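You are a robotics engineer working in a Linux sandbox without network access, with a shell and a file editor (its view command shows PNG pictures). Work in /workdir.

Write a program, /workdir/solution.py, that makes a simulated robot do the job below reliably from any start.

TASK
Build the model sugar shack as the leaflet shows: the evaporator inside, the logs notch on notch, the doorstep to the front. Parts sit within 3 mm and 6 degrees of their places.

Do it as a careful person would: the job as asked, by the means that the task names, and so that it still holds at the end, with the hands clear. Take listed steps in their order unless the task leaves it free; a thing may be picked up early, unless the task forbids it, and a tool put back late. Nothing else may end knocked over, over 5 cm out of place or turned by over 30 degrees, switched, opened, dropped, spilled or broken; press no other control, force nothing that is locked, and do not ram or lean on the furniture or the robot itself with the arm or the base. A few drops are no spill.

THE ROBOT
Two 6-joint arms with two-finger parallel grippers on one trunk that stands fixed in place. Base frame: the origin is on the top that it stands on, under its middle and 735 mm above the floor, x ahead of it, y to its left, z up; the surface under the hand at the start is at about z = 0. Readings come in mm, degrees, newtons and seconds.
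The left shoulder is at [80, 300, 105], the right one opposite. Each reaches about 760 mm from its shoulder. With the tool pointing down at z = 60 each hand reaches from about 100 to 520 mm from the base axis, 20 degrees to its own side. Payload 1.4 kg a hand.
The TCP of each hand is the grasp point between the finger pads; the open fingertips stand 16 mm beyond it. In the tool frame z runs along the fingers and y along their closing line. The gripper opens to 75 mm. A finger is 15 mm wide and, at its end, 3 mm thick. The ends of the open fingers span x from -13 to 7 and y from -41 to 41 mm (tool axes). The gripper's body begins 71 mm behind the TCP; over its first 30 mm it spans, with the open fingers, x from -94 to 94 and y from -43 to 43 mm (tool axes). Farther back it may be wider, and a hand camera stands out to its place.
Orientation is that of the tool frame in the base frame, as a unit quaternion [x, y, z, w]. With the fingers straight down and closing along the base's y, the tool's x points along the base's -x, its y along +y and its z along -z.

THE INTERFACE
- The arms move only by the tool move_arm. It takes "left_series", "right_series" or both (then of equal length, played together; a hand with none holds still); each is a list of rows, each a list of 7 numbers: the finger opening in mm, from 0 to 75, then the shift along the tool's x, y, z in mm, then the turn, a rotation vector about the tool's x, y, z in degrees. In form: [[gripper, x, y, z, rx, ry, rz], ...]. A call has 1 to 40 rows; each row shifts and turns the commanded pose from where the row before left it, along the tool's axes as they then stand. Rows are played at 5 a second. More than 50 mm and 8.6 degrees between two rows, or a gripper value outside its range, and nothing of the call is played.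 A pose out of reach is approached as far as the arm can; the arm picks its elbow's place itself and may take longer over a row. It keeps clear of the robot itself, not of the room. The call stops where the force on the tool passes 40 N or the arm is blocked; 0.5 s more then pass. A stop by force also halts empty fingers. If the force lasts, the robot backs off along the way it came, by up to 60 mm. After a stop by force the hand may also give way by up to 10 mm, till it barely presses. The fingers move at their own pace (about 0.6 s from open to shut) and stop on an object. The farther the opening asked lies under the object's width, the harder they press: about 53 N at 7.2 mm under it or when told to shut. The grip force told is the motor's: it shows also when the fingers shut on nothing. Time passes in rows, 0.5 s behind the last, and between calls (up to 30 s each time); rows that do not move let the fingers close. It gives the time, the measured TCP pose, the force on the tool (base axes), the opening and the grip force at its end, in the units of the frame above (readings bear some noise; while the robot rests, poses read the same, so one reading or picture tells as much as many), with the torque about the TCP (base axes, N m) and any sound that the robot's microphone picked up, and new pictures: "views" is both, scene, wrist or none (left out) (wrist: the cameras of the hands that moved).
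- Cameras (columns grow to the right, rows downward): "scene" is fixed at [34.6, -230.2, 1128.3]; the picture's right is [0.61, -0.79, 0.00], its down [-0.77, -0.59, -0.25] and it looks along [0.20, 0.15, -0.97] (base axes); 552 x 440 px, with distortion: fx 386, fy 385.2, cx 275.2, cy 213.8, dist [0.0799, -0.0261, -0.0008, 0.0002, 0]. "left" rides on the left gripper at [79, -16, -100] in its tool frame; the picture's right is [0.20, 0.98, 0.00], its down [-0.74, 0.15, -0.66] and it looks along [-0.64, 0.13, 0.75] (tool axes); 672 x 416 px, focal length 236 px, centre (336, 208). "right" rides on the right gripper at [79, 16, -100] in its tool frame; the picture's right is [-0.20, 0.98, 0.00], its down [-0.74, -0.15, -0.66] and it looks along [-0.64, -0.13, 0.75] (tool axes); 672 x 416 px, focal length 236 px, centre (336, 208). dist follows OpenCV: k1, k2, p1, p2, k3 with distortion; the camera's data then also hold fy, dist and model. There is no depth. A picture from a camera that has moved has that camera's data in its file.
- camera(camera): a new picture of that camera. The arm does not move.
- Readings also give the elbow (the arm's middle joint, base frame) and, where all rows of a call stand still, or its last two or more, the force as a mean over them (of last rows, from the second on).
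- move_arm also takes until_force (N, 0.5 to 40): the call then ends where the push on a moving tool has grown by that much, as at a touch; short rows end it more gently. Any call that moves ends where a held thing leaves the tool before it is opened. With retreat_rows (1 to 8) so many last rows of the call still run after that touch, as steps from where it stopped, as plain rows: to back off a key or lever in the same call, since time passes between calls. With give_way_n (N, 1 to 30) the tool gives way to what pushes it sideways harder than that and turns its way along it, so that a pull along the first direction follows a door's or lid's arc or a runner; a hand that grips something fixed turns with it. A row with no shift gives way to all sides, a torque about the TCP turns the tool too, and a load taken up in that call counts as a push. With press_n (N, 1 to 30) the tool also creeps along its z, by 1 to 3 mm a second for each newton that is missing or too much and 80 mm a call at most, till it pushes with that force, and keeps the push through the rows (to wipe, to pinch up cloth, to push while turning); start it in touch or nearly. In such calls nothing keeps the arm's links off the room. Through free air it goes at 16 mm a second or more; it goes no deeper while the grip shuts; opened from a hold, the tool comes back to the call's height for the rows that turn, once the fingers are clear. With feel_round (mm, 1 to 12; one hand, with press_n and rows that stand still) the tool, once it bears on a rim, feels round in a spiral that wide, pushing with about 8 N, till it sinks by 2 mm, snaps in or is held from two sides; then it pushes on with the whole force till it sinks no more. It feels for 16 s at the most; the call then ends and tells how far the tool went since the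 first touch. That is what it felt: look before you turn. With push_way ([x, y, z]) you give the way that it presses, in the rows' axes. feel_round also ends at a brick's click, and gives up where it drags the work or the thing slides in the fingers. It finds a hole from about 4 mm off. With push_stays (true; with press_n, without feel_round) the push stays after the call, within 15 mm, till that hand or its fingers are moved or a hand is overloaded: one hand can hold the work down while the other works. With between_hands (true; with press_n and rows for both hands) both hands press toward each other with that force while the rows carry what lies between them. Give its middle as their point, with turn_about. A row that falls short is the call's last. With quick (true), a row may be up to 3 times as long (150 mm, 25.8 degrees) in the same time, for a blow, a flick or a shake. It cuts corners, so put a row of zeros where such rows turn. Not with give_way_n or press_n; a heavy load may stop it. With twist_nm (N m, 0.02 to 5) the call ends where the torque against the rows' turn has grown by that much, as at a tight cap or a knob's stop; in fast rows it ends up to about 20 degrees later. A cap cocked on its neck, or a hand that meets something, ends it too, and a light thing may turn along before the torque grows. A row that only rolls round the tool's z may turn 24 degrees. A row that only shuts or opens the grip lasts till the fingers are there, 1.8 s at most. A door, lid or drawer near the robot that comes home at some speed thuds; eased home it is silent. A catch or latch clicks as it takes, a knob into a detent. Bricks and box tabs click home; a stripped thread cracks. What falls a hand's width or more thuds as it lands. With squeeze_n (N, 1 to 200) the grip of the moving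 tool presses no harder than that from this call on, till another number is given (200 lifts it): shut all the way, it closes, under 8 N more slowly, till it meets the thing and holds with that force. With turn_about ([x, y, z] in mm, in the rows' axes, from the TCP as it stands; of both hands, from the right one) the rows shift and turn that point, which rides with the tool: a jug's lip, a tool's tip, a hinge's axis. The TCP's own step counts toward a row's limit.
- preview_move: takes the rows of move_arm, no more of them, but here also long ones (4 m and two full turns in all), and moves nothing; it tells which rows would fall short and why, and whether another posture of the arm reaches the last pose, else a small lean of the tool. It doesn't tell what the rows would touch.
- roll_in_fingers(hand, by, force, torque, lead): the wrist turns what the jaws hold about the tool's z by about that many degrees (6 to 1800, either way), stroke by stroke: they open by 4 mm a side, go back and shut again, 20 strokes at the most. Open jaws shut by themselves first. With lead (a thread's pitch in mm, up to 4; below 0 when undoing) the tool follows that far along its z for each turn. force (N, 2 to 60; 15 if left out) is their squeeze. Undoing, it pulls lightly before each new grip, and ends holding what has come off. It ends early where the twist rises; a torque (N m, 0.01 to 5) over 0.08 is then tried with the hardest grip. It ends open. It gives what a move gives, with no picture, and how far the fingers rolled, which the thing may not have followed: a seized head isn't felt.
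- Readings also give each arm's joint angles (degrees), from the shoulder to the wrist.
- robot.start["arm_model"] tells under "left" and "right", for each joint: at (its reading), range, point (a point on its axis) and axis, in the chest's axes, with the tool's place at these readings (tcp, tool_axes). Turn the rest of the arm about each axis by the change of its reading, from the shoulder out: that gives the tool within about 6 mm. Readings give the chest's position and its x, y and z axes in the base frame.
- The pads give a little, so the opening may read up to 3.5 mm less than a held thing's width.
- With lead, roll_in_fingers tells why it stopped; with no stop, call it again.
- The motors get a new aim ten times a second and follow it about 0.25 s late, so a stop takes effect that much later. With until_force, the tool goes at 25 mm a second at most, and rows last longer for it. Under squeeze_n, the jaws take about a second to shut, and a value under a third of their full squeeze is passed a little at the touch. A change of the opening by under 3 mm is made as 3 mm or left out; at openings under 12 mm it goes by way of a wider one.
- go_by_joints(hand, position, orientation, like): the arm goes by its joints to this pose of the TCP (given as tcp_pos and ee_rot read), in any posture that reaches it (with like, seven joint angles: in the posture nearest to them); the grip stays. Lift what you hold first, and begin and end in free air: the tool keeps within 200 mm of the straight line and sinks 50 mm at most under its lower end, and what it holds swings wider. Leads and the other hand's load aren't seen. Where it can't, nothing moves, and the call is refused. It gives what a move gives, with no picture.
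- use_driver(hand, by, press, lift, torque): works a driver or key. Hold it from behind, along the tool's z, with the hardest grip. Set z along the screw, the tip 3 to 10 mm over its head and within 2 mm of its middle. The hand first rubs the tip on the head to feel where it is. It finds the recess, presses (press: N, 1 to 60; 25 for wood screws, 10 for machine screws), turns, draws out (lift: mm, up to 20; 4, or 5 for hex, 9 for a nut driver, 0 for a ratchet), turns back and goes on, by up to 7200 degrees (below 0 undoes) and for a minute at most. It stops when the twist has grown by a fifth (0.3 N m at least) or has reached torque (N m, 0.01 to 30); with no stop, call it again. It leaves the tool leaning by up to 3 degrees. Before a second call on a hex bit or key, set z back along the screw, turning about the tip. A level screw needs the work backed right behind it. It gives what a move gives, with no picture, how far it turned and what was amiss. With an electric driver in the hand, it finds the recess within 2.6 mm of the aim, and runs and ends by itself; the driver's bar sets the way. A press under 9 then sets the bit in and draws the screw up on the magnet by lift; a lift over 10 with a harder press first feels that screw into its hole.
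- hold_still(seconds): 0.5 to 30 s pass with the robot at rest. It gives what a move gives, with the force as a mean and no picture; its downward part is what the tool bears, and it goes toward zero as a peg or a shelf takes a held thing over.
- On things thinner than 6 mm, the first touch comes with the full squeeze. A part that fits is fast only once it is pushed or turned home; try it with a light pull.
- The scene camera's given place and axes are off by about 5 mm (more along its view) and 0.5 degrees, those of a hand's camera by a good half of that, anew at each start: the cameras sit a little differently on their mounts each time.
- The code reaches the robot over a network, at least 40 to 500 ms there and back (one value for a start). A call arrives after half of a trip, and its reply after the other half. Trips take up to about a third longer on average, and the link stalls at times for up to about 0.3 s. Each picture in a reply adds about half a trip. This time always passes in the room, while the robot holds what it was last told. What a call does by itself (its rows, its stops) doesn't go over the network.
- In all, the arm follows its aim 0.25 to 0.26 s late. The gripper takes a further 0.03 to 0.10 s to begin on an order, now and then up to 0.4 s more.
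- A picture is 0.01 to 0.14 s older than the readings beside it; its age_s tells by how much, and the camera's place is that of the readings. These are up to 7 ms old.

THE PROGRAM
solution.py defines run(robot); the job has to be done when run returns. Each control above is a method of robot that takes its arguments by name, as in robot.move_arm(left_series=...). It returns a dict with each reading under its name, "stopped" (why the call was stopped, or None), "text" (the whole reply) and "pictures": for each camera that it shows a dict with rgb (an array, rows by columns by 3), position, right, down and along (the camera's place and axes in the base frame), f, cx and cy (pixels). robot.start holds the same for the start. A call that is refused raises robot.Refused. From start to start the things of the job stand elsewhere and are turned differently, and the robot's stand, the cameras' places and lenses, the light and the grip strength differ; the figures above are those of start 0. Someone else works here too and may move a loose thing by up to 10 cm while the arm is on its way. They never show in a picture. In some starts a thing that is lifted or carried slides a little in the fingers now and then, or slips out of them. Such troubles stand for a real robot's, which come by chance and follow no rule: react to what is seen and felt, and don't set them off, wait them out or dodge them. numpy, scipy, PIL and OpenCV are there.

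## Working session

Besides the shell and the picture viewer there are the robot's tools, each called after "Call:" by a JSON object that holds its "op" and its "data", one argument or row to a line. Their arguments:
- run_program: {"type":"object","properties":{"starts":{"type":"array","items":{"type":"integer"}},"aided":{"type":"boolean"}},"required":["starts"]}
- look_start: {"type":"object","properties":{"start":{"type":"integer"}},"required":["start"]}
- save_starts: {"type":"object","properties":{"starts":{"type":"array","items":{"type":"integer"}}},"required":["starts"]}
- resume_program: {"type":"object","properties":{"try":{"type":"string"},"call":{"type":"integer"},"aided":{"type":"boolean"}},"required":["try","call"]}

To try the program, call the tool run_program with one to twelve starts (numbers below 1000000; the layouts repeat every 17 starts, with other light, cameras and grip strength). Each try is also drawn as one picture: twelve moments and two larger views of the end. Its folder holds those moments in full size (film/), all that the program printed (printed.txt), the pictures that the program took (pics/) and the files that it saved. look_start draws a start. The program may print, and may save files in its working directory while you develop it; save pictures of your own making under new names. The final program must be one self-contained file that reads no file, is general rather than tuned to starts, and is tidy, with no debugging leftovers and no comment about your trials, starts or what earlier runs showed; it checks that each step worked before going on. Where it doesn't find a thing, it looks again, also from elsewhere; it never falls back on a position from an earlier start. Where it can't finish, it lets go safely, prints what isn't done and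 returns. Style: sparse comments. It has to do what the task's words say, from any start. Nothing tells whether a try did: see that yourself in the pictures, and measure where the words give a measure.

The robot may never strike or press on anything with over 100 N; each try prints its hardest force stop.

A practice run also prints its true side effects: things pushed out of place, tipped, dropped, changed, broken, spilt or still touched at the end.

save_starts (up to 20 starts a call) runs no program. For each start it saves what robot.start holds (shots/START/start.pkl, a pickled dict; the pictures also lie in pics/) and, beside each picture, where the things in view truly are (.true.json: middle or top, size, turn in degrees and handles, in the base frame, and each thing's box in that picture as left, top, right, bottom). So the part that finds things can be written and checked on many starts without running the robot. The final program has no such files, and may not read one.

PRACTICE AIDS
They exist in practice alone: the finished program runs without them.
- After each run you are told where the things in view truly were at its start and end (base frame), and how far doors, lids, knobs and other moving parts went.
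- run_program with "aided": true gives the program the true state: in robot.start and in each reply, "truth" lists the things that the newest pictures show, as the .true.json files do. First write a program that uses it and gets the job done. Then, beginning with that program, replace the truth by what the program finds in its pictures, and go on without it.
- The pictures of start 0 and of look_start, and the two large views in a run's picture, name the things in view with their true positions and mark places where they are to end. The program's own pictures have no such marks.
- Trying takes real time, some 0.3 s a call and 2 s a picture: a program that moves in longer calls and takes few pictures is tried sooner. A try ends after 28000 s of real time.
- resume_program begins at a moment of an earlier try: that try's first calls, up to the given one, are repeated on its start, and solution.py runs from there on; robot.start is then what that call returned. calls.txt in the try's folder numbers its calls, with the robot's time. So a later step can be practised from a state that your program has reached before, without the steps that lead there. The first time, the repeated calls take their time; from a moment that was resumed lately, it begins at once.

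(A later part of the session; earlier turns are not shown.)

```bash
cd /workdir && cat src/c0_colour.py src/c1_vision.py src/d_belief.py
```

```text
# ---------------------------------------------------------------- colours

# Per material, blobs of log(red / green), log(green / blue) and log(green), each less the table's:
# share, mean, standard deviations, correlations.
COLOURS = {
    'table': [(.79, 0, .01, -.01, .024, .045, .16, .43, -.35, -.14),
              (.19, 0, .01, -.01, .024, .045, .16, .43, -.35, -.14),
              (.02, -.08, -.2, .19, .059, .097, .24, .85, -.72, -.58)],
    'light wood': [(.87, .18, .05, -.35, .04, .089, .21, .54, -.52, -.25),
                   (.13, .23, .22, -.75, .058, .103, .25, .65, -.55, -.6)],
    'dark wood': [(.82, .13, -.23, -.75, .066, .083, .22, .73, -.44, -.38),
                  (.18, .13, -.03, -.9, .106, .113, .34, .43, -.6, -.54)],
    'green': [(.92, -.42, -.02, -.17, .028, .048, .19, -.37, -.15, -.01),
              (.08, -.27, .15, -.77, .126, .153, .35, .03, -.1, -.78)],
    'red': [(.57, .73, -.3, -.86, .072, .06, .2, .38, -.38, -.48),
            (.43, .49, -.33, -.61, .142, .091, .25, .41, -.74, -.51)],
    'blue': [(.73, -.5, -.8, -.48, .086, .071, .21, .86, -.28, -.26),
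             (.27, -.3, -.62, -.79, .085, .098, .3, .86, .31, .19)],
    'yellow': [(.64, .03, .6, .11, .028, .174, .17, .36, -.52, -.04),
               (.36, .14, .77, -.45, .051, .219, .26, .26, -.66, .16)],
    'grey': [(.87, -.16, -.34, -.31, .056, .084, .31, .85, -.59, -.48),
             (.13, -.36, -.69, -.72, .113, .122, .27, .89, -.47, -.55)],
    'dark': [(.68, -.01, -.12, -1.41, .051, .116, .27, .71, -.25, -.1),
             (.32, -.14, -.39, -1.08, .053, .083, .21, .77, -.04, .12)],
    'white': [(.62, -.19, -.4, .33, .029, .042, .24, .41, -.45, -.38),
              (.38, 0, -.23, -.44, .263, .109, .33, -.38, -.66, -.15)],
    'steel': [(.68, -.22, -.44, -.32, .03, .043, .37, .43, -.28, -.05),
              (.2, -.13, -.34, -.32, .062, .087, .2, .85, -.04, -.04),
              (.12, -.02, -.11, -.41, .041, .096, .16, .71, .05, .02)],
}
COLOUR_LOW, COLOUR_STEP, COLOUR_BINS = np.array([-1.3, -1.7, -2.6]), np.array([.03, .05, .15]), np.array([100, 70, 28])
LIKELY, SURE = .8, .92  # shares of a thing's edges that the picture bears out
GREYS = np.isin(MATERIALS, ['grey', 'dark', 'white', 'steel'])
ALIKE = np.eye(len(GREYS), dtype=bool) | np.outer(GREYS, GREYS)


def colour_table():
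    """Log densities of every colour bin for each material; the last stands for mirrors and what is unknown."""
    colours = COLOUR_LOW + (np.indices(COLOUR_BINS).reshape(3, -1).T + .5) * COLOUR_STEP
    density = np.zeros((len(colours), len(COLOURS)))
    for i, material in enumerate(COLOURS):
        for share, *blob in COLOURS[material]:
            ab, al, bl = blob[6:]
            covariance = np.array([[1, ab, al], [ab, 1, bl], [al, bl, 1]]) * np.outer(blob[3:6], blob[3:6]) * 1.5
            d = colours - blob[:3]
            square = (d @ np.linalg.inv(covariance) * d).sum(1)
            density[:, i] += share * (1 + square / 9) ** -6 / np.sqrt(np.linalg.det(covariance))
    return np.float32(np.log(np.c_[density, .8 * density[:, 0] + .2 * density.mean(1)] + .3))


COLOUR_TABLE = colour_table()
WOOD = np.float32(COLOUR_TABLE[:, 0] > np.maximum(COLOUR_TABLE[:, 1:-1].max(1), 1))


def colour_features(rgb):
    red, green, blue = np.moveaxis(np.log(rgb + 6), -1, 0)
    return np.stack([red - green, green - blue, green], -1)


# ---------------------------------------------------------------- pictures

def camera_pose(picture):
    axes = np.array([picture['right'], picture['down'], picture['along']], float).T
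    return pose(picture['position'], Rotation.from_matrix(axes).as_matrix())


class View:
    """A picture with its optics. Poses handed to it are in the camera's frame."""

    def __init__(self, picture, camera, table_colour=(.3, .55, 4.7)):
        self.camera, self.rgb = camera, np.asarray(picture['rgb'], np.float32)
        self.height, self.width = self.rgb.shape[:2]
        self.focal = np.array([picture['f'], picture.get('fy', picture['f'])], float)
        self.centre = np.array([picture['cx'], picture['cy']], float) - .5
        if picture.get('dist') is not None:
            K = np.array([[self.focal[0], 0, self.centre[0]], [0, self.focal[1], self.centre[1]], [0, 0, 1]])
            self.rgb = cv2.undistort(self.rgb, K, np.array(picture['dist'], float))
        features = colour_features(cv2.GaussianBlur(self.rgb, (0, 0), .7))
        self.table_colour = self.wood_colour(features, table_colour)
        bins = np.clip((features - self.table_colour - COLOUR_LOW) / COLOUR_STEP, 0, COLOUR_BINS - 1).astype(np.int32)
        self.colour = np.ravel_multi_index(np.moveaxis(bins, -1, 0), COLOUR_BINS)
        self.wood = WOOD[self.colour]

    def wood_colour(self, features, before):
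        """The table's colour, against which all others are taken."""
        pixels = self.grid(6)
        seen = features[pixels[:, 1], pixels[:, 0]][over_table(self.on_level(pixels, 0))]
        wood = seen[(seen[:, 0] > .03) & (seen[:, 0] < .6) & (seen[:, 1] > .22) & (seen[:, 1] > .9 * seen[:, 0])]
        return np.median(wood, 0) if len(wood) > 250 else np.array(before)

    def grid(self, step):
        return np.mgrid[step // 2:self.height:step, step // 2:self.width:step].reshape(2, -1)[::-1].T

    def project(self, points):
        return points[..., :2] * (1 / np.maximum(points[..., 2:], 1)) * self.focal + self.centre

    def rays(self, pixels):
        return np.c_[(pixels - self.centre) / self.focal, np.ones(len(pixels))]

    def on_level(self, pixels, height):
        camera = self.camera.placed()
        rays = self.rays(pixels) @ camera[:3, :3].T
        return camera[:3, 3] + rays * (height - camera[2, 3]) / np.minimum(rays[:, 2:], -1e-6)

    def inside(self, pixels, margin=0):
        u, v = pixels[..., 0], pixels[..., 1]
        return (u >= margin) & (v >= margin) & (u <= self.width - 1 - margin) & (v <= self.height - 1 - margin)

    def at(self, image, pixels):
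        u, v = (np.clip(pixels[..., i] + .5, 0, n - 1).astype(int) for i, n in enumerate((self.width, self.height)))
        return image[v, u]

    def odds(self, pixels, material, other=-1):
        """Log odds that the pixels show the material rather than the other."""
        colour = self.at(self.colour, pixels)
        return np.clip(COLOUR_TABLE[colour, material] - COLOUR_TABLE[colour, other], -2, 2)

    def covered(self, bodies):
        """The picture's part that the bodies cover."""
        mask = np.zeros((self.height, self.width), np.uint8)
        for shape, T in bodies:
            for points, _ in shape.solids:
                points = carry(T, points)
                front, back = points[points[:, 2] > 8], points[points[:, 2] <= 8]
                if len(front):
                    cut = front[:, None] + (back - front[:, None]) * (front[:, None, 2:] - 8) / (
                        front[:, None, 2:] - back[:, 2:])
                    outline = np.int32(np.rint(self.project(np.vstack([front, cut.reshape(-1, 3)]))))
                    cv2.fillConvexPoly(mask, cv2.convexHull(outline), 1)
        return mask

    def bounds(self, shape, T):
        corners = carry(T, shape.corners)
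        if corners[:, 2].min() < 5:
            return np.array([[0, 0], [self.width, self.height]]) - 1e4 * (corners[:, 2].max() < 5)
        outline = self.project(corners)
        return np.array([outline.min(0), outline.max(0)])

    def near(self, bodies, others, margin=30):
        """Those of the others that may overlap the bodies in the picture."""
        own = np.vstack([self.bounds(*body) for body in bodies])
        low, high = own.min(0) - margin, own.max(0) + margin
        return [other for other in others for a, b in [self.bounds(*other)] if ((a < high) & (b > low)).all()]

    def cast(self, bodies, pixels):
        """Depth, body, material and normal seen at the pixels."""
        rays = self.rays(pixels)
        depth, body = np.full(len(rays), np.inf), np.full(len(rays), -1)
        material, normal = np.full(len(rays), -1), np.zeros((len(rays), 3))
        for i, (shape, T) in enumerate(bodies):
            low, high = self.bounds(shape, T)
            near = np.flatnonzero(((pixels >= low) & (pixels <= high)).all(1))
            if len(near):
                t, face = shape.cast(-T[:3, 3] @ T[:3, :3], rays[near] @ T[:3, :3])
                closer = t < depth[near]
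                near, face = near[closer], face[closer]
                depth[near], body[near] = t[closer], i
                material[near], normal[near] = shape.face_material[face], shape.planes[face, :3] @ T[:3, :3].T
        return depth, body, material, normal

    def appearance(self, kinds, hiders):
        """Pixels that parts (kind, pose) should show, what share of them that is, and the mean odds of their colours."""
        points = np.vstack([carry(T, kind.surface[0]) for kind, T in kinds])
        normals = np.vstack([kind.surface[1] @ T[:3, :3].T for kind, T in kinds])
        materials = np.concatenate([kind.surface[2] for kind, _ in kinds])
        area = np.maximum(-(points * normals).sum(1), 0) * self.focal.prod() / np.maximum(points[:, 2], 40) ** 3
        pixels = self.project(points)
        shown = np.flatnonzero((area > 0) & (points[:, 2] > 10) & self.inside(pixels))
        if not len(shown):
            return 0, 0, 0
        depth, body = self.cast([(kind.shape, T) for kind, T in kinds] + hiders, pixels[shown])[:2]
        bare = depth > points[shown, 2] - 1
        area[shown[~bare & (body < len(kinds))]] = 0
        shown = shown[bare]
        seen = area[shown].sum() + 1e-9
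        return seen, seen / (area.sum() + 1e-9), area[shown] @ self.odds(pixels[shown], materials[shown]) / seen

    def edge_points(self, bodies, hiders, spacing):
        """Points on the bodies' visible edges, with their outward normals and the materials on both sides."""
        found = []
        for i, (shape, T) in enumerate(bodies):
            ends = carry(T, shape.corners)[shape.edges]
            facing = (shape.sides @ T[:3, :3].T * ends[:, :1]).sum(2) < 0
            use = (facing[:, 0] != facing[:, 1]) | (facing[:, 0] & shape.sharp)
            use = np.flatnonzero(use & (ends[:, :, 2].min(1) > 10))
            run = np.diff(self.project(ends[use]), axis=1)[:, 0]
            length = np.linalg.norm(run, axis=1) + 1e-9
            count = np.where(length > 1.5, np.clip(np.round(length / spacing), 1, 150), 0).astype(int)
            k = np.repeat(np.arange(len(use)), count)
            share = (np.arange(len(k)) - (np.cumsum(count) - count)[k] + .5) / count[k]
            a, b = ends[use[k], 0], ends[use[k], 1]
            share = share * a[:, 2] / (share * a[:, 2] + (1 - share) * b[:, 2])
            found.append(np.c_[a + (b - a) * share[:, None], (run / length[:, None])[k, ::-1] * (1, -1),
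                               np.minimum(length / np.maximum(count, 1) / spacing, 1)[k], shape.drawn[use[k]],
                               np.full(len(k), i)])
        found = np.vstack(found)
        found = found[self.inside(self.project(found[:, :3]), 3)]
        points, normals, drawn = found[:, :3], found[:, 3:5], found[:, 6] > 0
        pixels = self.project(points)
        seen = self.cast(bodies + hiders, np.vstack([pixels - .4 * normals, pixels + .4 * normals]))
        depth, body, material, normal = (np.stack(np.split(a, 2)) for a in seen)
        miss = np.abs(depth - points[:, 2])
        grazing = np.clip(abs((normal * points).sum(2)) / points[:, 2] * 5, .12, 1)
        own = (body == found[:, 7]) & (miss * grazing < 1 + .02 * points[:, 2])
        flip = own[1] & (~own[0] | (miss[1] < miss[0]))
        normals = np.where(flip[:, None], -normals, normals)
        inner, outer = np.where(flip, material[::-1], material)
        beyond = np.where(flip, depth[0], depth[1]) - points[:, 2]
        differs = (inner != outer) | ((normal[0] * normal[1]).sum(1) < .72) | (beyond > 2 + .02 * points[:, 2])
        keep = own.any(0) & (differs | drawn) & (beyond > -1 - .02 * points[:, 2])
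        return dict(points=points[keep], pixels=pixels[keep], normals=normals[keep], weight=found[keep, 5],
                    inner=inner[keep], outer=outer[keep])

    def edge_scores(self, edges, reach):
        """How much each place along the edge points' normals looks like that edge, in half-pixel steps."""
        steps = np.arange(-reach - 4, reach + 4.1, .5)
        grid = edges['pixels'][:, None] + edges['normals'][:, None] * steps[:, None]
        along = edges['normals'][:, None, ::-1] * (1.2, -1.2)
        colour = sum(cv2.remap(self.rgb, np.float32(grid + k * along), None, cv2.INTER_LINEAR,
                               borderMode=cv2.BORDER_REPLICATE) for k in (-1, 0, 1)) / 3
        contrast = np.linalg.norm(colour[:, 10:-6] - colour[:, 6:-10], axis=2)
        strength = contrast / (contrast + 6 + .12 * colour[:, 8:-8].mean(2))
        total = np.cumsum(self.odds(grid, edges['inner'][:, None], edges['outer'][:, None]), axis=1)
        drop = ((total[:, 7:-9] - total[:, 1:-15]) - (total[:, 14:-2] - total[:, 8:-8])) / 6 / 3.5
        least = np.where((edges['outer'] < 0) & ~over_table(self.on_level(edges['pixels'], 0)), .35, .02)[:, None]
        agreement = np.where(ALIKE[edges['inner'], edges['outer']][:, None], .45, np.clip(.15 + drop, least, 1))
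        return strength * agreement * self.inside(grid[:, 8:-8], 1), contrast

    def fit(self, bodies, start, prior, hiders, spacing=4):
        """Move bodies, given relative to a frame, as one onto their edges in the picture.

        The prior is the covariance of the frame's error along its own axes."""
        frame, stiffness = start, np.linalg.inv(prior)
        for stage, width in enumerate((0, 0, 2.2, 1.3, .8)):
            edges = self.edge_points([(shape, frame @ T) for shape, T in bodies], hiders, spacing)
            if len(edges['points']) < 8:
                return None
            p, n, weight = edges['points'], edges['normals'] * self.focal, edges['weight']
            pull = np.c_[n, -(n * p[:, :2]).sum(1) / p[:, 2]] / p[:, 2:] @ frame[:3, :3]
            J = np.c_[pull, np.cross(carry(inv(frame), p), pull)]
            moved = pose_twist(inv(start) @ frame)
            if not width:
                wander = np.percentile(np.sqrt(((J @ prior) * J).sum(1)), 80)
                reach = int(np.clip(2.5 * wander, 4, 8 if stage else 45))
                scores = self.edge_scores(edges, reach)[0] * weight[:, None]
                frame = frame @ twist_pose(best_shift(scores, J, moved, stiffness, reach))
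                continue
            reach = int(2.5 * width + 1.5)
            scores, contrast = self.edge_scores(edges, reach)
            steps = np.arange(-reach, reach + .1, .5)
            peak = (contrast[:, 1:-1] >= contrast[:, :-2]) & (contrast[:, 1:-1] >= contrast[:, 2:])
            k = 1 + (scores[:, 1:-1] * peak * np.exp(-.5 * (steps[1:-1] / (1.5 * width)) ** 2)).argmax(1)
            rows = np.arange(len(k))
            a, b, c = (contrast[rows, k + i] for i in (-1, 0, 1))
            offset = steps[k] + np.clip(.25 * (c - a) / np.maximum(2 * b - a - c, 1e-6), -.25, .25)
            quality = scores[rows, k] * peak[rows, k - 1]
            shift = np.zeros(6)
            for _ in range(4):
                close = np.clip(1 - ((offset - J @ shift) / (2.5 * width)) ** 2, 0, 1) ** 2
                trusted = J.T * weight * quality * close
                shift = np.linalg.solve(trusted @ J + stiffness, trusted @ offset - stiffness @ moved)
            frame = frame @ twist_pose(shift)
        matched = (np.abs(offset - J @ shift) < 1.2) & (quality > .08)
        return Fit(frame=frame, information=trusted @ J, pull=trusted @ (offset - J @ shift), edges=edges,
                   matched=matched, count=weight.sum(), match=weight @ matched / weight.sum(),
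                   score=weight @ (quality * close) / weight.sum())

    def match(self, parts, T, prior, hiders):
        """Fit parts (kind, pose relative to T) to the picture; None if they are hardly in view."""
        hiders = self.near([(kind.shape, T @ local) for kind, local in parts], hiders, 80)
        area, share, _ = self.appearance([(kind, T @ local) for kind, local in parts], hiders)
        if area < 60 or share < .2 and area < 1500:
            return None
        fit = self.fit([(kind.shape, local) for kind, local in parts], T, prior, hiders, np.clip(area ** .5 / 25, 2.5, 6))
        if fit is None or fit.count < 15:
            return None
        fit.area, fit.share, fit.colour = self.appearance([(kind, fit.frame @ local) for kind, local in parts], hiders)
        fit.match *= np.clip(.7 + .3 * fit.colour, 0, 1)
        fit.merit = fit.count * (fit.match - .7)
        return fit

    def guesses(self, kind, rest, free, rng):
        """Poses at which the free pixels show this kind's colours with bare table in front, best first."""
        points, normals, materials = kind.surface
        rest = shifted(rest, -carry(rest, points).mean(0) * (1, 1, 0))
        points, normals = carry(rest, points), normals @ rest[:3, :3].T
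        telling = (normals[:, 2] > -.5 * np.linalg.norm(normals, axis=1)) & (materials != MATERIALS.index('any'))
        use = rng.permutation(np.flatnonzero(telling & (points[:, 2] < 110)))[:110]
        points, normals, materials = points[use], np.float32(normals[use]), materials[use]
        size, top, camera = kind.shape.size, points[:, 2].max(), self.camera.placed()
        border, outward = footprint(carry(rest, kind.shape.corners), 6 + size / 60)

        def merit(guess):
            T = np.tile(SAME, (len(guess), 1, 1))
            T[:, :3, :3], T[:, :2, 3] = spin(2, guess[:, 2]), guess[:, :2]
            T = np.float32(inv(camera) @ T)
            eye = -np.einsum('gk,gkj->gj', T[:, :3, 3], T[:, :3, :3])
            area = np.maximum(eye @ normals.T - (points * normals).sum(1), 0)
            pixels = self.project(carry(T, points))
            seen = area * self.inside(pixels) * self.at(free, pixels)
            own = (seen * self.odds(pixels, materials)).sum(1) / (.7 * area + .3 * seen + 1e-9).sum(1)
            pixels = self.project(carry(T, border))
            shown = (eye @ outward.T > -6 * camera[2, 3] / top) * self.inside(pixels) * self.at(free, pixels)
            bare = (shown * self.at(self.wood, pixels)).sum(1) / (shown.sum(1) + 1)
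            return own * bare ** 2

        pixels = self.grid(2)
        odds = np.max([self.odds(pixels, m) for m in np.unique(materials)], 0) * self.at(free, pixels)
        radius = size * self.focal[0] / camera[2, 3] / 2
        blobs = cv2.GaussianBlur(np.maximum(odds, 0).reshape((self.height // 2, -1)), (0, 0), 1 + radius / 16).ravel()
        places = self.on_level(pixels, rng.choice(points[:, 2], (len(pixels), 1)))[:, :2]
        chance = np.maximum(blobs - .25, 0) * self.at(cv2.blur(self.wood, (int(2 * radius) + 9,) * 2), pixels) ** 2
        chance = np.float64(chance) * in_reach(places) * (np.linalg.norm(places - camera[:2, 3], axis=1) < 2 * camera[2, 3])
        if np.count_nonzero(chance) < 6:
            return
        guess = np.c_[places[rng.choice(len(chance), 2500, p=chance / chance.sum())], rng.uniform(*kind.yaws, 2500)]
        guess[:, :2] += rng.normal(0, size / 30, (len(guess), 2))
        merits = merit(guess)
        for _ in range(kind.count + 3):
            keep = np.argsort(-merits)[:300]
            guess, merits = guess[keep], np.minimum(merits[keep], merit(guess[keep]))
            first = best = guess[merits.argmax()]
            if merits.max() < .1:
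                return
            for width in (1, .6, .35, .2):
                tries = best + np.r_[np.zeros((1, 3)), rng.normal(0, width, (120, 3))] * (size / 12, size / 12, 14)
                scores = merit(tries)
                best = tries[scores.argmax()]
            if scores.max() > .25:
                yield pose((*best[:2], 0)) @ turn(Z, best[2]) @ rest
            for place in (first, best):
                merits[np.linalg.norm(guess[:, :2] - place[:2], axis=1) < size / 8] = 0


def footprint(corners, margin):
    """Points on the table round a lying shape, and their outward directions."""
    foot = corners[corners[:, 2] < 14, :2]
    foot = foot[ConvexHull(foot).vertices]
    sides = np.roll(foot, -1, 0) - foot
    length = np.linalg.norm(sides, axis=1)
    along = np.linspace(0, length.sum(), 28, endpoint=False)
    k = np.searchsorted(np.cumsum(length), along)
    points = np.r_[foot[k] + sides[k] * (1 - (np.cumsum(length)[k] - along) / length[k])[:, None], foot]
    outward = (sides / length[:, None])[:, ::-1] * (1, -1)
    outward = np.r_[outward[k], np.roll(outward, 1, 0)]
    return np.c_[points + margin * outward, np.zeros(len(points))], np.c_[outward, np.zeros(len(points))]


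def over_table(places):
    return (places[..., 0] > -40) & (places[..., 0] < 680) & (abs(places[..., 1]) < 680)


def in_reach(places):
    return (places[..., 0] > -90) & (np.hypot(places[..., 0] - 60, abs(places[..., 1]) - 300) < 740)


def best_shift(scores, J, moved, stiffness, reach):
    """Search the pose shift under which most edge points land on edges, narrowing a cloud of guesses."""
    rng, mean = np.random.default_rng(0), np.zeros(6)
    cloud = np.linalg.inv(stiffness + (J.T @ J) / len(J) / reach ** 2 * 2)
    pick = np.arange(0, len(J), 1 + len(J) // 160)
    scores, J = np.float32(scores[pick]), J[pick]
    for _ in range(7 if reach > 8 else 3):
        blur = max(1, round(1.2 * np.sqrt(((J @ cloud) * J).sum(1).mean())))
        smooth = cv2.blur(cv2.dilate(scores, np.ones((1, blur))), (blur | 1, 1))
        smooth[:, [0, -1]] = smooth.mean(1, keepdims=True)
        guesses = mean + rng.standard_normal((600, 6)) @ np.linalg.cholesky(cloud).T
        k = np.clip(np.rint(2 * (guesses @ J.T + reach)), 0, scores.shape[1] - 1).astype(int)
        total = guesses + moved
        merit = smooth[np.arange(len(J)), k].mean(1) - .003 * ((total @ stiffness) * total).sum(1)
        best = guesses[np.argsort(-merit)[:30]]
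        mean, cloud = best.mean(0), np.cov(best.T) + .12 * cloud
    return mean
# ---------------------------------------------------------------- estimating poses

class Belief:
    """One Kalman filter over the errors of the arms, the cameras and the things."""

    def __init__(self):
        self.P = np.zeros((0, 0))
        self.members = []

    def add(self, member, covariance):
        member.slot = np.arange(len(covariance)) + len(self.P)
        self.members.append(member)
        self.P = block_diag(self.P, covariance)

    def remove(self, member):
        self.members.remove(member)
        self.P = np.delete(np.delete(self.P, member.slot, 0), member.slot, 1)
        for other in self.members:
            other.slot = other.slot - len(member.slot) * (other.slot > member.slot[0])

    def doubt(self, J):
        return J @ self.P @ J.T

    def renew(self, member, J, noise):
        """The member's error becomes J times all errors, plus noise."""
        self.P[member.slot] = J @ self.P
        self.P[:, member.slot] = self.P @ J.T
        self.P[np.ix_(member.slot, member.slot)] += noise

    def update(self, J, information, pull):
        """Take in a measurement, given as its information and that times its residual."""
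        cross = self.P @ J.T
        gain = cross @ np.linalg.inv(np.eye(len(J)) + information @ J @ cross)
        self.P -= gain @ information @ cross.T
        self.P = (self.P + self.P.T) / 2
        errors = gain @ pull
        for member in self.members:
            member.correct(errors[member.slot])


class Frame:
    """An uncertain pose relative to a parent (None for the table); its error is taken along its own axes."""

    def __init__(self, belief, parent, local, covariance):
        self.belief, self.parent, self.local = belief, parent, local
        belief.add(self, covariance)

    def correct(self, error):
        self.local = self.local @ twist_pose(error)

    def placed(self):
        return self.parent.placed() @ self.local if self.parent else self.local

    def jacobian(self):
        J = adjoint(inv(self.local)) @ self.parent.jacobian() if self.parent else np.zeros((6, len(self.belief.P)))
        J[:, self.slot] += np.eye(6)
        return J

    def seen_from(self, other):
        """Its pose in the other's frame, and that pose's Jacobian."""
        if other is None:
            return self.placed(), self.jacobian()
        T = inv(other.placed()) @ self.placed()
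        return T, self.jacobian() - adjoint(inv(T)) @ other.jacobian()

    def attach(self, parent, noise):
        self.local, J = self.seen_from(parent)
        self.parent = parent
        self.belief.renew(self, J, noise)

    def loosen(self, noise, keep=1.):
        self.belief.renew(self, keep * np.eye(len(self.belief.P))[self.slot], noise)

    def constrain(self, other, T, covariance):
        """Learn that its pose in the other's frame is near T."""
        now, J = self.seen_from(other)
        information = np.linalg.inv(covariance)
        self.belief.update(J, information, information @ pose_twist(inv(now) @ T))
```

```bash
cd /workdir && cat src/e_arm.py src/f_plan.py
```

```text
# ---------------------------------------------------------------- the arms

FINGER_OUTLINE = [(15.1, -5.2, -.1, 2.9), (-11.3, -30.1, 1.1, 7.6), (-50, -61.9, 3, 23.7)]  # z, far x, inner, outer y
LINKS = [Shape([(lathe((38, -25), (38, length + 25), sides=8), 'white')]) for length in (264, 252, 90)]
STAND = Shape([(points, 'dark') for y in (-300, 300) for points in
               (box((22, 98), (y - 102, y + 102), (0, 5)), lathe((40, 0), (48, 70), (48, 150), sides=8) + (60, y, 0))]
              + [(lathe((56, 0), (56, 38), (38, 75)) - 10 * X, 'dark'),
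                 (np.vstack([ring(22, 60, 8) - 10 * X, ring(60, 650, 8) - 130 * X]), 'dark')])
JOINT_FRICTION, FRICTION_PER_LOAD = np.array([.14, .4, .44, .34, .32, .29]), np.array([0, .03, 0, 0, 0, 0])
JOINT_DROOP = np.array([0, -.06, -.07, 0, 0, 0])
JOINT_SAG = np.array([0, .04, .04, .55, 1.1, 0])
JOINT_TOLERANCE = np.array([.04, .06, .07, .09, .11, .18])
WANDER = spread(.7, .2)


class Trouble(Exception):
    """Something did not go as planned."""


def taper(sections):
    return [np.vstack(pair) for pair in zip(sections, sections[1:])]


def finger_shape(side):
    return Shape([(points, 'dark') for points in taper([box((far, 7), (0, side * thick), (z, z))[::2]
                                                        for z, far, thick in FINGER])])


def palm_shape(side):
    stalk = np.vstack([box((-20, -8), 9, (-126, -104)), box((66, 78), (-side * 8, -side * 24), (-124, -104))])
    return Shape([(points, 'dark') for points in
                  (box((-92, 3), 48, (-84, -66)), lathe((33, -84), (33, -185), sides=8) - 44 * X,
                   box((66, 101), (0, -side * 32), (-125, -90)), stalk)])


def finger_outline(opening):
    """The fingers as their own camera sees them, and the parts of the hand behind them."""
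    fingers, roots = [], [box((-60, 12), 52, (-100, -63))]
    for s in (-1, 1):
        fingers += taper([box((far, 6.4), (s * (opening / 2 + inner), s * (opening / 2 + outer)), (z, z))[::2]
                          for z, far, inner, outer in FINGER_OUTLINE])
        roots.append(box((-62, 8), (s * (opening / 2 - 1), s * (opening / 2 + 28)), (-70, -44)))
    fingers, roots = (Shape([(points, 'dark') for points in solids]) for solids in (fingers, roots))
    fingers.sharp[:] = False
    return fingers, roots


def read_pose(reply, side):
    return pose(reply[side + '_tcp_pos'], Rotation.from_quat(reply[side + '_ee_rot']).as_matrix())


class Chain:
    """An arm's nominal kinematics, for arrays of joint angles. In its plane, a place is height + 1j * radius."""

    def __init__(self, model, chest):
        self.used = np.array([low < high for low, high in model['range']])
        at, limits, point, axis = (np.array(model[k], float)[self.used] for k in ('at', 'range', 'point', 'axis'))
        self.mirror = -np.sign(axis[0, 2])
        at, self.limits, point = self.mirrored(at), np.sort(self.mirrored(limits.T).T), point + chest
        wrist = point[5] + axis[5] * (axis[5] @ (point[4] - point[5]))
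        self.foot = point[0] * (1, 1, 0)
        self.tool = np.array(model['tool_axes']) @ (np.add(model['tcp'], chest) - wrist)
        flat = (np.vstack([point[1:4], wrist]) - self.foot) @ spin(2, -at[0]) @ (1j, 0, 1)
        self.shoulder = flat[0]
        self.links = np.diff(flat) * np.exp(-1j * np.radians(np.cumsum(at[1:4])))

    def mirrored(self, q):
        """Joint readings as angles of the chain, and the other way round."""
        return q * (self.mirror, 1, 1, 1, self.mirror, self.mirror) + (0, 0, 0, 0, 90 - 90 * self.mirror, 0)

    def flat(self, q):
        links = self.links * np.exp(1j * np.radians(np.cumsum(q[..., 1:4], -1)))
        return self.shoulder + np.cumsum(np.concatenate([0 * links[..., :1], links], -1), -1)

    def bones(self, q):
        """Places of the shoulder, the elbow and the two wrist joints."""
        flat = self.flat(q)[..., None]
        return self.foot + spin(2, -q[..., :1])[..., 0] * flat.imag + Z * flat.real

    def forward(self, q):
        T = np.tile(SAME, q.shape[:-1] + (1, 1))
        T[..., :3, :3] = (spin(2, -q[..., 0]) @ spin(1, q[..., 1:4].sum(-1)) @ spin(0, 90 - q[..., 4])
                          @ spin(2, -q[..., 5]))
        T[..., :3, 3] = self.bones(q)[..., 3, :] + T[..., :3, :3] @ self.tool
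        return T

    def inverse(self, T):
        wrist = T[..., :3, 3] - T[..., :3, :3] @ self.tool - self.foot
        swing = -np.arctan2(wrist[..., 1], wrist[..., 0])
        R = spin(2, np.degrees(swing)) @ T[..., :3, :3]
        pitch = np.arctan2(R[..., 0, 2], R[..., 2, 2]) % (2 * np.pi)
        upper, fore, hand = self.links
        span = wrist[..., 2] + 1j * np.hypot(wrist[..., 0], wrist[..., 1]) - self.shoulder - hand * np.exp(1j * pitch)
        bend = (abs(span) ** 2 - abs(upper) ** 2 - abs(fore) ** 2) / (2 * abs(upper * fore))
        elbow = np.arccos(np.clip(bend, -1, 1)) - np.angle(fore / upper)
        shoulder = np.angle(span / (upper + fore * np.exp(1j * elbow)))
        return np.degrees(np.stack([swing, shoulder, elbow, pitch - shoulder - elbow,
                                    np.arccos(np.clip(-R[..., 1, 2], -1, 1)),
                                    np.arctan2(-R[..., 1, 0], R[..., 1, 1])], -1))

    def torques(self, q):
        """Roughly what the arm's weight puts on each joint, in N m."""
        radius = self.flat(q).imag / 1000
        pitch, lean = np.radians(q[..., 1:4].sum(-1)), np.radians(90 - q[..., 4])
        hand = .46 * np.sin(pitch) * np.cos(lean)
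        arm = [(radius[..., j:] - radius[..., j:j + 1]) @ (4.4, 11.8, 7.4, 14.7)[j:] + hand for j in range(3)]
        return np.stack([0 * hand, *arm, -.46 * np.cos(pitch) * np.sin(lean), 0 * hand], -1)

    def leeway(self, q):
        """Degrees to the nearest joint limit or awkward posture."""
        limits = np.minimum(q - self.limits[:, 0], self.limits[:, 1] - q).min(-1)
        return np.minimum.reduce([limits, q[..., 2] - 18, 70 - abs(q[..., 4] - 90), (self.flat(q)[..., 3].imag - 70) / 4])


class Arm:
    """An arm with its hand and camera. Its joints have offsets, sag and play, which are learnt from pictures."""

    def __init__(self, robot, side, belief):
        self.robot, self.side, self.sign = robot, side, 1 if side == 'left' else -1
        self.chain = Chain(robot.start['arm_model'][side], np.array(robot.start['chest position']))
        self.opening, self.held, self.held_width, self.pictures, self.shunned = 75., None, 0, 0, []
        self.parking = np.array([-70. * self.sign, -12, 62, 62, 90, 0])
        self.take(robot.start)
        self.aim, self.looked_at, self.push = self.q, self.q, np.zeros(6)
        self.foot = Frame(belief, None, SAME, spread((5, 5, 3), .6, pose(self.chain.foot)))
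        self.flaws = np.r_[np.zeros(6), JOINT_SAG]
        belief.add(self, np.diag(np.r_[1, 1, 1, 1.8, 1.8, 2.5, 0, .05, .05, .2, .4, 0] ** 2))
        self.tool = Frame(belief, self, SAME, WANDER)
        mount = inv(read_pose(robot.start, side)) @ camera_pose(robot.start['pictures'][side])
        self.camera = Frame(belief, self.tool, mount, spread((1.8, 1.8, 3), .4))
        self.palm, self.fingers = palm_shape(self.sign), [finger_shape(s) for s in (-1, 1)]
        fingers = [np.vstack([skin[skin[:, 2] > -10] for skin in [finger.skin(3, 300)]] + [finger.skin(8, 90)])
                   for finger in self.fingers]
        self.skin = np.vstack(fingers + [self.palm.skin(9, 350)])
        self.skin_side = np.repeat([-1, 1, 0], [len(fingers[0]), len(fingers[1]), len(self.skin) - len(np.vstack(fingers))])
        self.padding = np.clip(-self.skin[:, 2] / 20, 0, 3)

    def take(self, reply):
        """Joint angles from their readings, refined by the finer reading of the TCP."""
        q = self.chain.mirrored(np.array(reply[self.side + '_joint angles'])[self.chain.used])
        place = self.chain.forward(q)[:3, 3]
        J = (self.chain.forward(q + np.eye(6) / 100)[:, :3, 3] - place) * 100
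        self.q = q + J @ np.linalg.solve(J.T @ J + 7 * np.eye(3), reply[self.side + '_tcp_pos'] - place)
        self.reply, self.width = reply, reply[self.side + '_opening']

    def correct(self, error):
        self.flaws = self.flaws + error

    def bent(self, q):
        return q + self.flaws[:6] + self.flaws[6:] * self.chain.torques(q)

    def placed(self):
        return self.foot.local @ self.chain.forward(self.bent(self.q))

    def jacobian(self):
        q = self.bent(self.q)
        T = self.chain.forward(q)
        turns = np.array([pose_twist(inv(T) @ moved) for moved in self.chain.forward(q + np.eye(6) / 100)]).T * 100
        J = adjoint(inv(T)) @ self.foot.jacobian()
        J[:, self.slot] += np.c_[turns, turns * self.chain.torques(self.q)]
        return J

    def forward(self, q):
        return self.foot.local @ self.chain.forward(self.bent(q)) @ self.tool.local

    def inverse(self, T):
        q = goal = self.chain.inverse(inv(self.foot.local) @ T @ inv(self.tool.local))
        for _ in range(2):
            q = q + goal - self.bent(q)
        return q

    def wander(self):
        """What the model leaves unexplained is renewed as the joints move."""
        keep = .97 * np.exp(-np.linalg.norm(self.q - self.looked_at) / 45)
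        self.tool.local = blend(SAME, self.tool.local, keep)
        self.tool.loosen(WANDER * (1 - keep ** 2), keep)
        self.looked_at = self.q

    def link_bodies(self, q=None):
        bones = carry(self.foot.local, self.chain.bones(self.bent(self.q if q is None else q)))
        return [(shape, pose(a) @ aligned(Z, b - a)) for shape, a, b in zip(LINKS, bones, bones[1:])]

    def hand_bodies(self):
        T = self.tool.placed()
        return [(self.palm, T)] + [(finger, T @ pose(s * self.width / 2 * Y)) for s, finger in zip((-1, 1), self.fingers)]

    def hand_points(self, opening):
        return self.skin + self.skin_side[:, None] * opening / 2 * Y

    def clearance(self, q, obstacles, opening, load=np.zeros((0, 3)), most=25):
        """The room that the arm, the hand and points carried by it have in each posture."""
        bones = carry(self.foot.local, self.chain.bones(self.bent(q)))
        links = np.array([np.interp(np.linspace(.5, 3, 18), range(4), k) for k in np.eye(4)]).T @ bones
        hand = carry(self.forward(q), np.vstack([self.hand_points(opening), load]))
        radii = np.r_[self.padding, np.zeros(len(load)), np.full(links.shape[1], 40)]
        own = np.linalg.norm(hand[:, ::9, None] - links[:, None, :4], axis=3).min((1, 2)) - 45
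        return np.minimum(obstacles.clearance(np.concatenate([hand, links], 1), radii, most), own)

    def check(self, reply, aim):
        """Take in the reply to a move, and make sure that the arm and its load have arrived."""
        self.take(reply)
        self.aim = aim
        distance, angle = gap(self.chain.forward(aim), self.chain.forward(self.q))
        if reply['stopped'] or distance > 35 or angle > 8:
            self.aim = self.q
            self.relax()
            raise Trouble(f"the {self.side} arm stopped: {reply['stopped'] or 'it fell short'}")
        if self.has_dropped():
            raise Trouble(f'the {self.held.kind.name} slipped out of the fingers')

    def has_dropped(self):
        return self.held and self.width < self.held_width - 5.5

    def send(self, aims, **options):
        """Command the joints through these angles, a row each."""
        for first in range(0, len(aims), 40):
            T = self.chain.forward(np.array([self.aim] + aims[first:first + 40]))
            steps = [pose_twist(inv(A) @ B) for A, B in zip(T, T[1:])]
            rows = [[float(v) for v in (self.opening, *step[:3], *np.degrees(step[3:]))] for step in steps]
            self.check(self.robot.move_arm(**{self.side + '_series': rows, 'views': 'none', **options}),
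                       aims[first:first + 40][-1])

    def aim_at(self, aim):
        """Give the motors exactly these angles, close to where they stand."""
        T, like = self.chain.forward(aim), np.zeros(len(self.chain.used))
        like[self.chain.used] = self.chain.mirrored(aim)
        return self.robot.go_by_joints(hand=self.side, position=T[:3, 3].tolist(), like=like.tolist(),
                                       orientation=Rotation.from_matrix(T[:3, :3]).as_quat().tolist())

    def relax(self):
        self.aim = self.q + JOINT_DROOP
        self.take(self.aim_at(self.aim))

    def travel(self, path, pace=38):
        aims = []
        for a, b in zip([self.aim] + list(path), path):
            T = self.chain.forward(np.linspace(a, b, 9))
            distance, angle = np.max([gap(A, B) for A, B in zip(T, T[1:])], 0) * 8
            aims += list(np.linspace(a, b, 2 + int(max(distance / pace, angle / 7.5, abs(b - a).max() / 9)))[1:])
        before = aims[-2] if len(aims) > 1 else self.aim
        self.send(aims[:-1] + [aims[-1] + (before - aims[-1]) * share for share in (.3, 0)])
        self.push[:] = 0
        self.nudge(path[-1])

    def nudge(self, goal):
        """One closed-loop step of the joints toward the goal, against their friction."""
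        error, before = goal - self.q, self.q
        way = np.sign(error) * (abs(error) > JOINT_TOLERANCE)
        friction = JOINT_FRICTION + FRICTION_PER_LOAD * abs(self.chain.torques(goal)) + .2 * np.minimum(abs(error), 1.3)
        self.push *= self.push * way > 0
        aim = np.clip(goal + way * friction + self.push + JOINT_DROOP, *(self.chain.limits + (.2, -.2)).T)
        self.check(self.aim_at(aim), aim)
        stuck = (self.q - before) * way < .3 * abs(error)
        self.push = np.clip(self.push + .12 * way, -.5, .5) * stuck

    def miss(self, T, thing=None):
        """How far the fingertips, or the corners of the held thing, are from where tool pose T would put them."""
        points = carry(thing.local, thing.kind.shape.corners) if thing else box(7, self.width / 2, (0, TIP))
        off = carry(self.tool.placed(), points) - carry(T, points)
        return np.linalg.norm(off * ((1, 1, .4) if thing else 1), axis=1).max()

    def settle(self, T, tolerance, tries, thing=None):
        for _ in range(tries):
            if self.miss(T, thing) > tolerance:
                self.nudge(self.inverse(T))

    def follow(self, tool, start, end):
        """Move along the poses tool(height), in steps that are the shorter the lower it is."""
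        count = int(np.ceil(abs(np.log((end + 12) / (start + 12))) / .3))
        for height in np.geomspace(start + 12, end + 12, count + 1)[1:] - 12:
            self.nudge(self.inverse(tool(height)))

    def grip(self, opening):
        self.opening = float(np.clip(opening, 0, 75))
        self.send([self.aim] * 2)

    def picture(self):
        self.send([self.aim], views='wrist')
        self.wander()
        self.pictures += 1
        return self.reply['pictures'][self.side]
# ---------------------------------------------------------------- planning moves

def postures_along(arm, path):
    lines = []
    for a, b in zip(path, path[1:]):
        lines.append(np.linspace(a, b, 2 + int(np.linalg.norm((b - a) * (9, 9, 7, 5, 4, 2)) / 16)))
    return np.vstack(lines)


def find_path(arm, goal, obstacles, rng):
    """Joint angles to pass on the way to the goal, as low and direct as keeps a margin; None if there is no way."""
    start = arm.q
    load = carry(arm.held.local, arm.held.kind.skin) if arm.held else np.zeros((0, 3))
    opening = arm.width if arm.held else max(arm.width, arm.opening)
    ends = arm.clearance(np.array([start, goal]), obstacles, opening, load)

    def free(path, margin):
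        q = postures_along(arm, path)
        if arm.chain.leeway(q).min() < min(1, arm.chain.leeway(start) - .1):
            return False
        places = arm.forward(q)[:, :3, 3]
        away = np.linalg.norm(places[:, None] - places[[0, -1]], axis=2)
        need = np.minimum((ends - 1.5 + margin / 130 * away).min(1), margin)
        return all((arm.clearance(q[k::4], obstacles, opening, load, margin + 1) >= need[k::4]).all()
                   for k in range(min(4, len(q))))

    def raised(q, degrees):
        return q + degrees * np.array([0, -1, -.15, 0, 0, 0])

    def lifted(q, mm):
        up = arm.inverse(shifted(arm.forward(q), mm * Z))
        return up if arm.chain.leeway(up) > 2 else raised(q, mm / 7)

    options = [[]]
    for low, high in ((25, 0), (40, 4), (50, 10), (60, 18), (60, 30)):
        a, b = lifted(start, low), lifted(goal, low)
        options += [[a, b], [a, raised((a + b) / 2, high + 4), b], [a, raised(a, high + 4), raised(b, high + 4), b]]
    for _ in range(60):
        a, b = lifted(start, rng.uniform(10, 70)), lifted(goal, rng.uniform(10, 70))
        middle = raised((a + b) / 2, rng.uniform(0, 40)) + rng.normal(0, 1, 6) * (15, 10, 20, 20, 15, 15)
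        options.append([a + rng.normal(0, 2, 6), middle, b + rng.normal(0, 2, 6)])
    for margin, count in ((19, 16), (14, 30), (10, None), (6, None)):
        for via in options[:count]:
            if free([start] + via + [goal], margin):
                return via + [goal]
    return None


def viewpoints(arm, spots, rng, height):
    """Random postures with the hand above this height, and how well the camera sees each spot from them."""
    q = rng.uniform((-115, -50, 45, 20, 35, -112), (115, 40, 135, 82, 145, 112), (30000, 6))
    T = arm.forward(q)
    camera = T @ arm.camera.local
    lowest = carry(T, arm.hand_points(75)[::25])[..., 2].min(1)
    good = (arm.chain.leeway(q) > 5) & (lowest > height) & (lowest < height + 130) & (camera[:, 2, 2] < -.6)
    q, camera = q[good][:1500], camera[good][:1500]
    rays = spots - camera[:, None, :3, 3]
    x, y, z = np.moveaxis(rays @ camera[:, :3, :3], 2, 0)
    beside_hand = (y < -.12 * z) | (abs(x + .1 * arm.sign * z) > .55 * z + .6 * y)
    in_view = (abs(x) < 1.25 * z) & (abs(y) < .76 * z) & beside_hand
    distance = np.linalg.norm(rays, axis=2)
    return q, in_view * np.minimum((rays[..., 2] / distance) ** 2 * ((height + 150) / distance) ** 2, .7)


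TAKING, LEAVING = np.array([20, 15, 11]), np.array([18, 11, 6])  # how much wider than a part the fingers may stand
HEIGHTS = np.array([0, 5, 10, 16, 22, 29, 36, 44, 53, 63, 75, 90])


def way_out(tools):
    """The direction nearest to straight up in which open fingers slide off a part."""
    up = Z - tools[..., :3, 1] * tools[..., 2:3, 1]
    return up / (np.linalg.norm(up, axis=-1, keepdims=True) + 1e-9)


def way_in(heights, away):
    """Offsets of a carried part from its place: straight up, then aside as well."""
    return np.multiply.outer(heights, Z) + np.multiply.outer(np.clip(np.subtract(heights, 14) * .7, 0, 10), away)


def reach_costs(arm, tools):
    """How awkward each tool pose is for the arm (inf if it is out of reach)."""
    costs = np.full(len(tools), np.inf)
    down = np.flatnonzero((tools[:, 2, 2] < -.15) & (abs(tools[:, 2, 1]) < .72))
    tools = tools[down]
    leeway = arm.chain.leeway(arm.inverse(np.array([tools, shifted(tools, 25 * way_out(tools))]))).min(0)
    cost = np.arccos(-tools[:, 2, 2].clip(-1, 1)) ** 2 + 3 * abs(tools[:, 2, 1]) + 1.5 * np.maximum(1 - leeway / 14, 0)
    for T in arm.shunned:
        cost += np.exp(-np.linalg.norm((tools - T) * (2, 2, 2, .05), axis=(1, 2)) ** 2)
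    costs[down] = np.where(leeway > 3.5, cost, np.inf)
    return costs


def free_height(rooms, clear, leeway):
    """Index of the first height from which the arm can travel freely, and the least room up to there."""
    ample = rooms * (clear & (np.minimum.accumulate(leeway) > 2.5) & (HEIGHTS > 20))
    first = np.argmax(ample > min(8.5, ample.max() - .5))
    return first, min(rooms[:first + 1].min(), ample[first] - 2.5)


def access(arm, kind, T, grasp, openings, obstacles, away=0 * Z):
    """How a hand gets to and from a part at T, empty and laden, with the most room."""
    tools, best = np.tile(T @ grasp, (len(HEIGHTS), 1, 1)), Fit(room=0, cost=np.inf)
    if arm.clearance(arm.inverse(tools[:1]), obstacles, openings[-1], most=2)[0] < 1.5:
        return best
    laden = shifted(tools, way_in(HEIGHTS, away))
    q = arm.inverse(laden)
    lift, most = free_height(arm.clearance(q, obstacles, openings[-1] - 6, most=10),
                             obstacles.clearance(carry(laden @ inv(grasp), kind.skin), 0, 10) > 8.5, arm.chain.leeway(q))
    top = carry(T, kind.shape.corners)[:, 2].max()
    for way in [way_out(tools[0])] + [-tools[0, :3, 2]] * bool(tools[0, 2, 2] > -.9) if most > 1.5 else ():
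        empty = shifted(tools, HEIGHTS[:, None] * way)
        q = arm.inverse(empty)
        for opening in np.minimum(openings, 75):
            points = carry(inv(T) @ empty, arm.hand_points(opening)).reshape(-1, 3)
            beside = (kind.shape.distance(points).reshape(len(HEIGHTS), -1) - arm.padding).min(1)
            rise, room = free_height(np.minimum(arm.clearance(q, obstacles, opening, most=10), beside),
                                     (empty[:, 2, 3] - TIP > top + 4) | (HEIGHTS > 50), arm.chain.leeway(q))
            room = min(room, most)
            if room > max(best.room + .2, 1.5):
                best = Fit(room=room, cost=2 * max(1 - room / 6, 0) ** 2, opening=opening, way=way,
                           rise=HEIGHTS[rise], lift=HEIGHTS[lift])
            if room > min(beside.min() - .1, 6):
                break
        if best.room > 3:
            break
    return best


def best_grip(arms, kind, sources, goal, obstacles, away=0 * Z, limit=np.inf):
    """The best arm and grasp to carry one of the things (thing: pose) to the goal; None if there is none."""
    options, best, things, around, known = [], None, list(sources), cache(obstacles), {}
    for a, arm in enumerate(arms):
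        picks = np.array([reach_costs(arm, T @ kind.picks) + kind.costs for T in sources.values()])
        if picks.min() < limit:
            costs = picks[:, None] + [reach_costs(arm, goal @ S @ kind.grasps) for S in kind.symmetries]
            where = np.argwhere(costs < limit)
            options += [np.c_[costs[tuple(where.T)], np.full(len(where), a), where]]
    options = np.vstack(options or [np.zeros((0, 5))])

    def squeeze(arm, T, grasp, openings, but, away):
        key = arm, openings[0], np.int32(np.rint(T @ grasp * (50, 50, 50, 2))).tobytes()
        if key not in known:
            known[key] = access(arm, kind, T, grasp, openings, around(arm, but), away).cost
        return known[key]

    for cost, *indices in options[np.argsort(options[:, 0])]:
        a, i, s, k = map(int, indices)
        arm, thing, grip = arms[a], things[i], kind.grips[k]
        if cost >= limit or len(known) > (500 if best else 3000):
            break
        cost += squeeze(arm, goal @ kind.symmetries[s], grip.grasp, grip.width + LEAVING,
                        thing if len(things) == 1 else None, away)
        if cost < limit:
            cost += squeeze(arm, sources[thing], grip.pick, grip.span + TAKING, thing, away * (thing.parent is not None))
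        if cost < limit:
            limit = cost - .1
            best = Fit(**{**vars(grip), 'cost': cost}, arm=arm, thing=thing)
    return best
```

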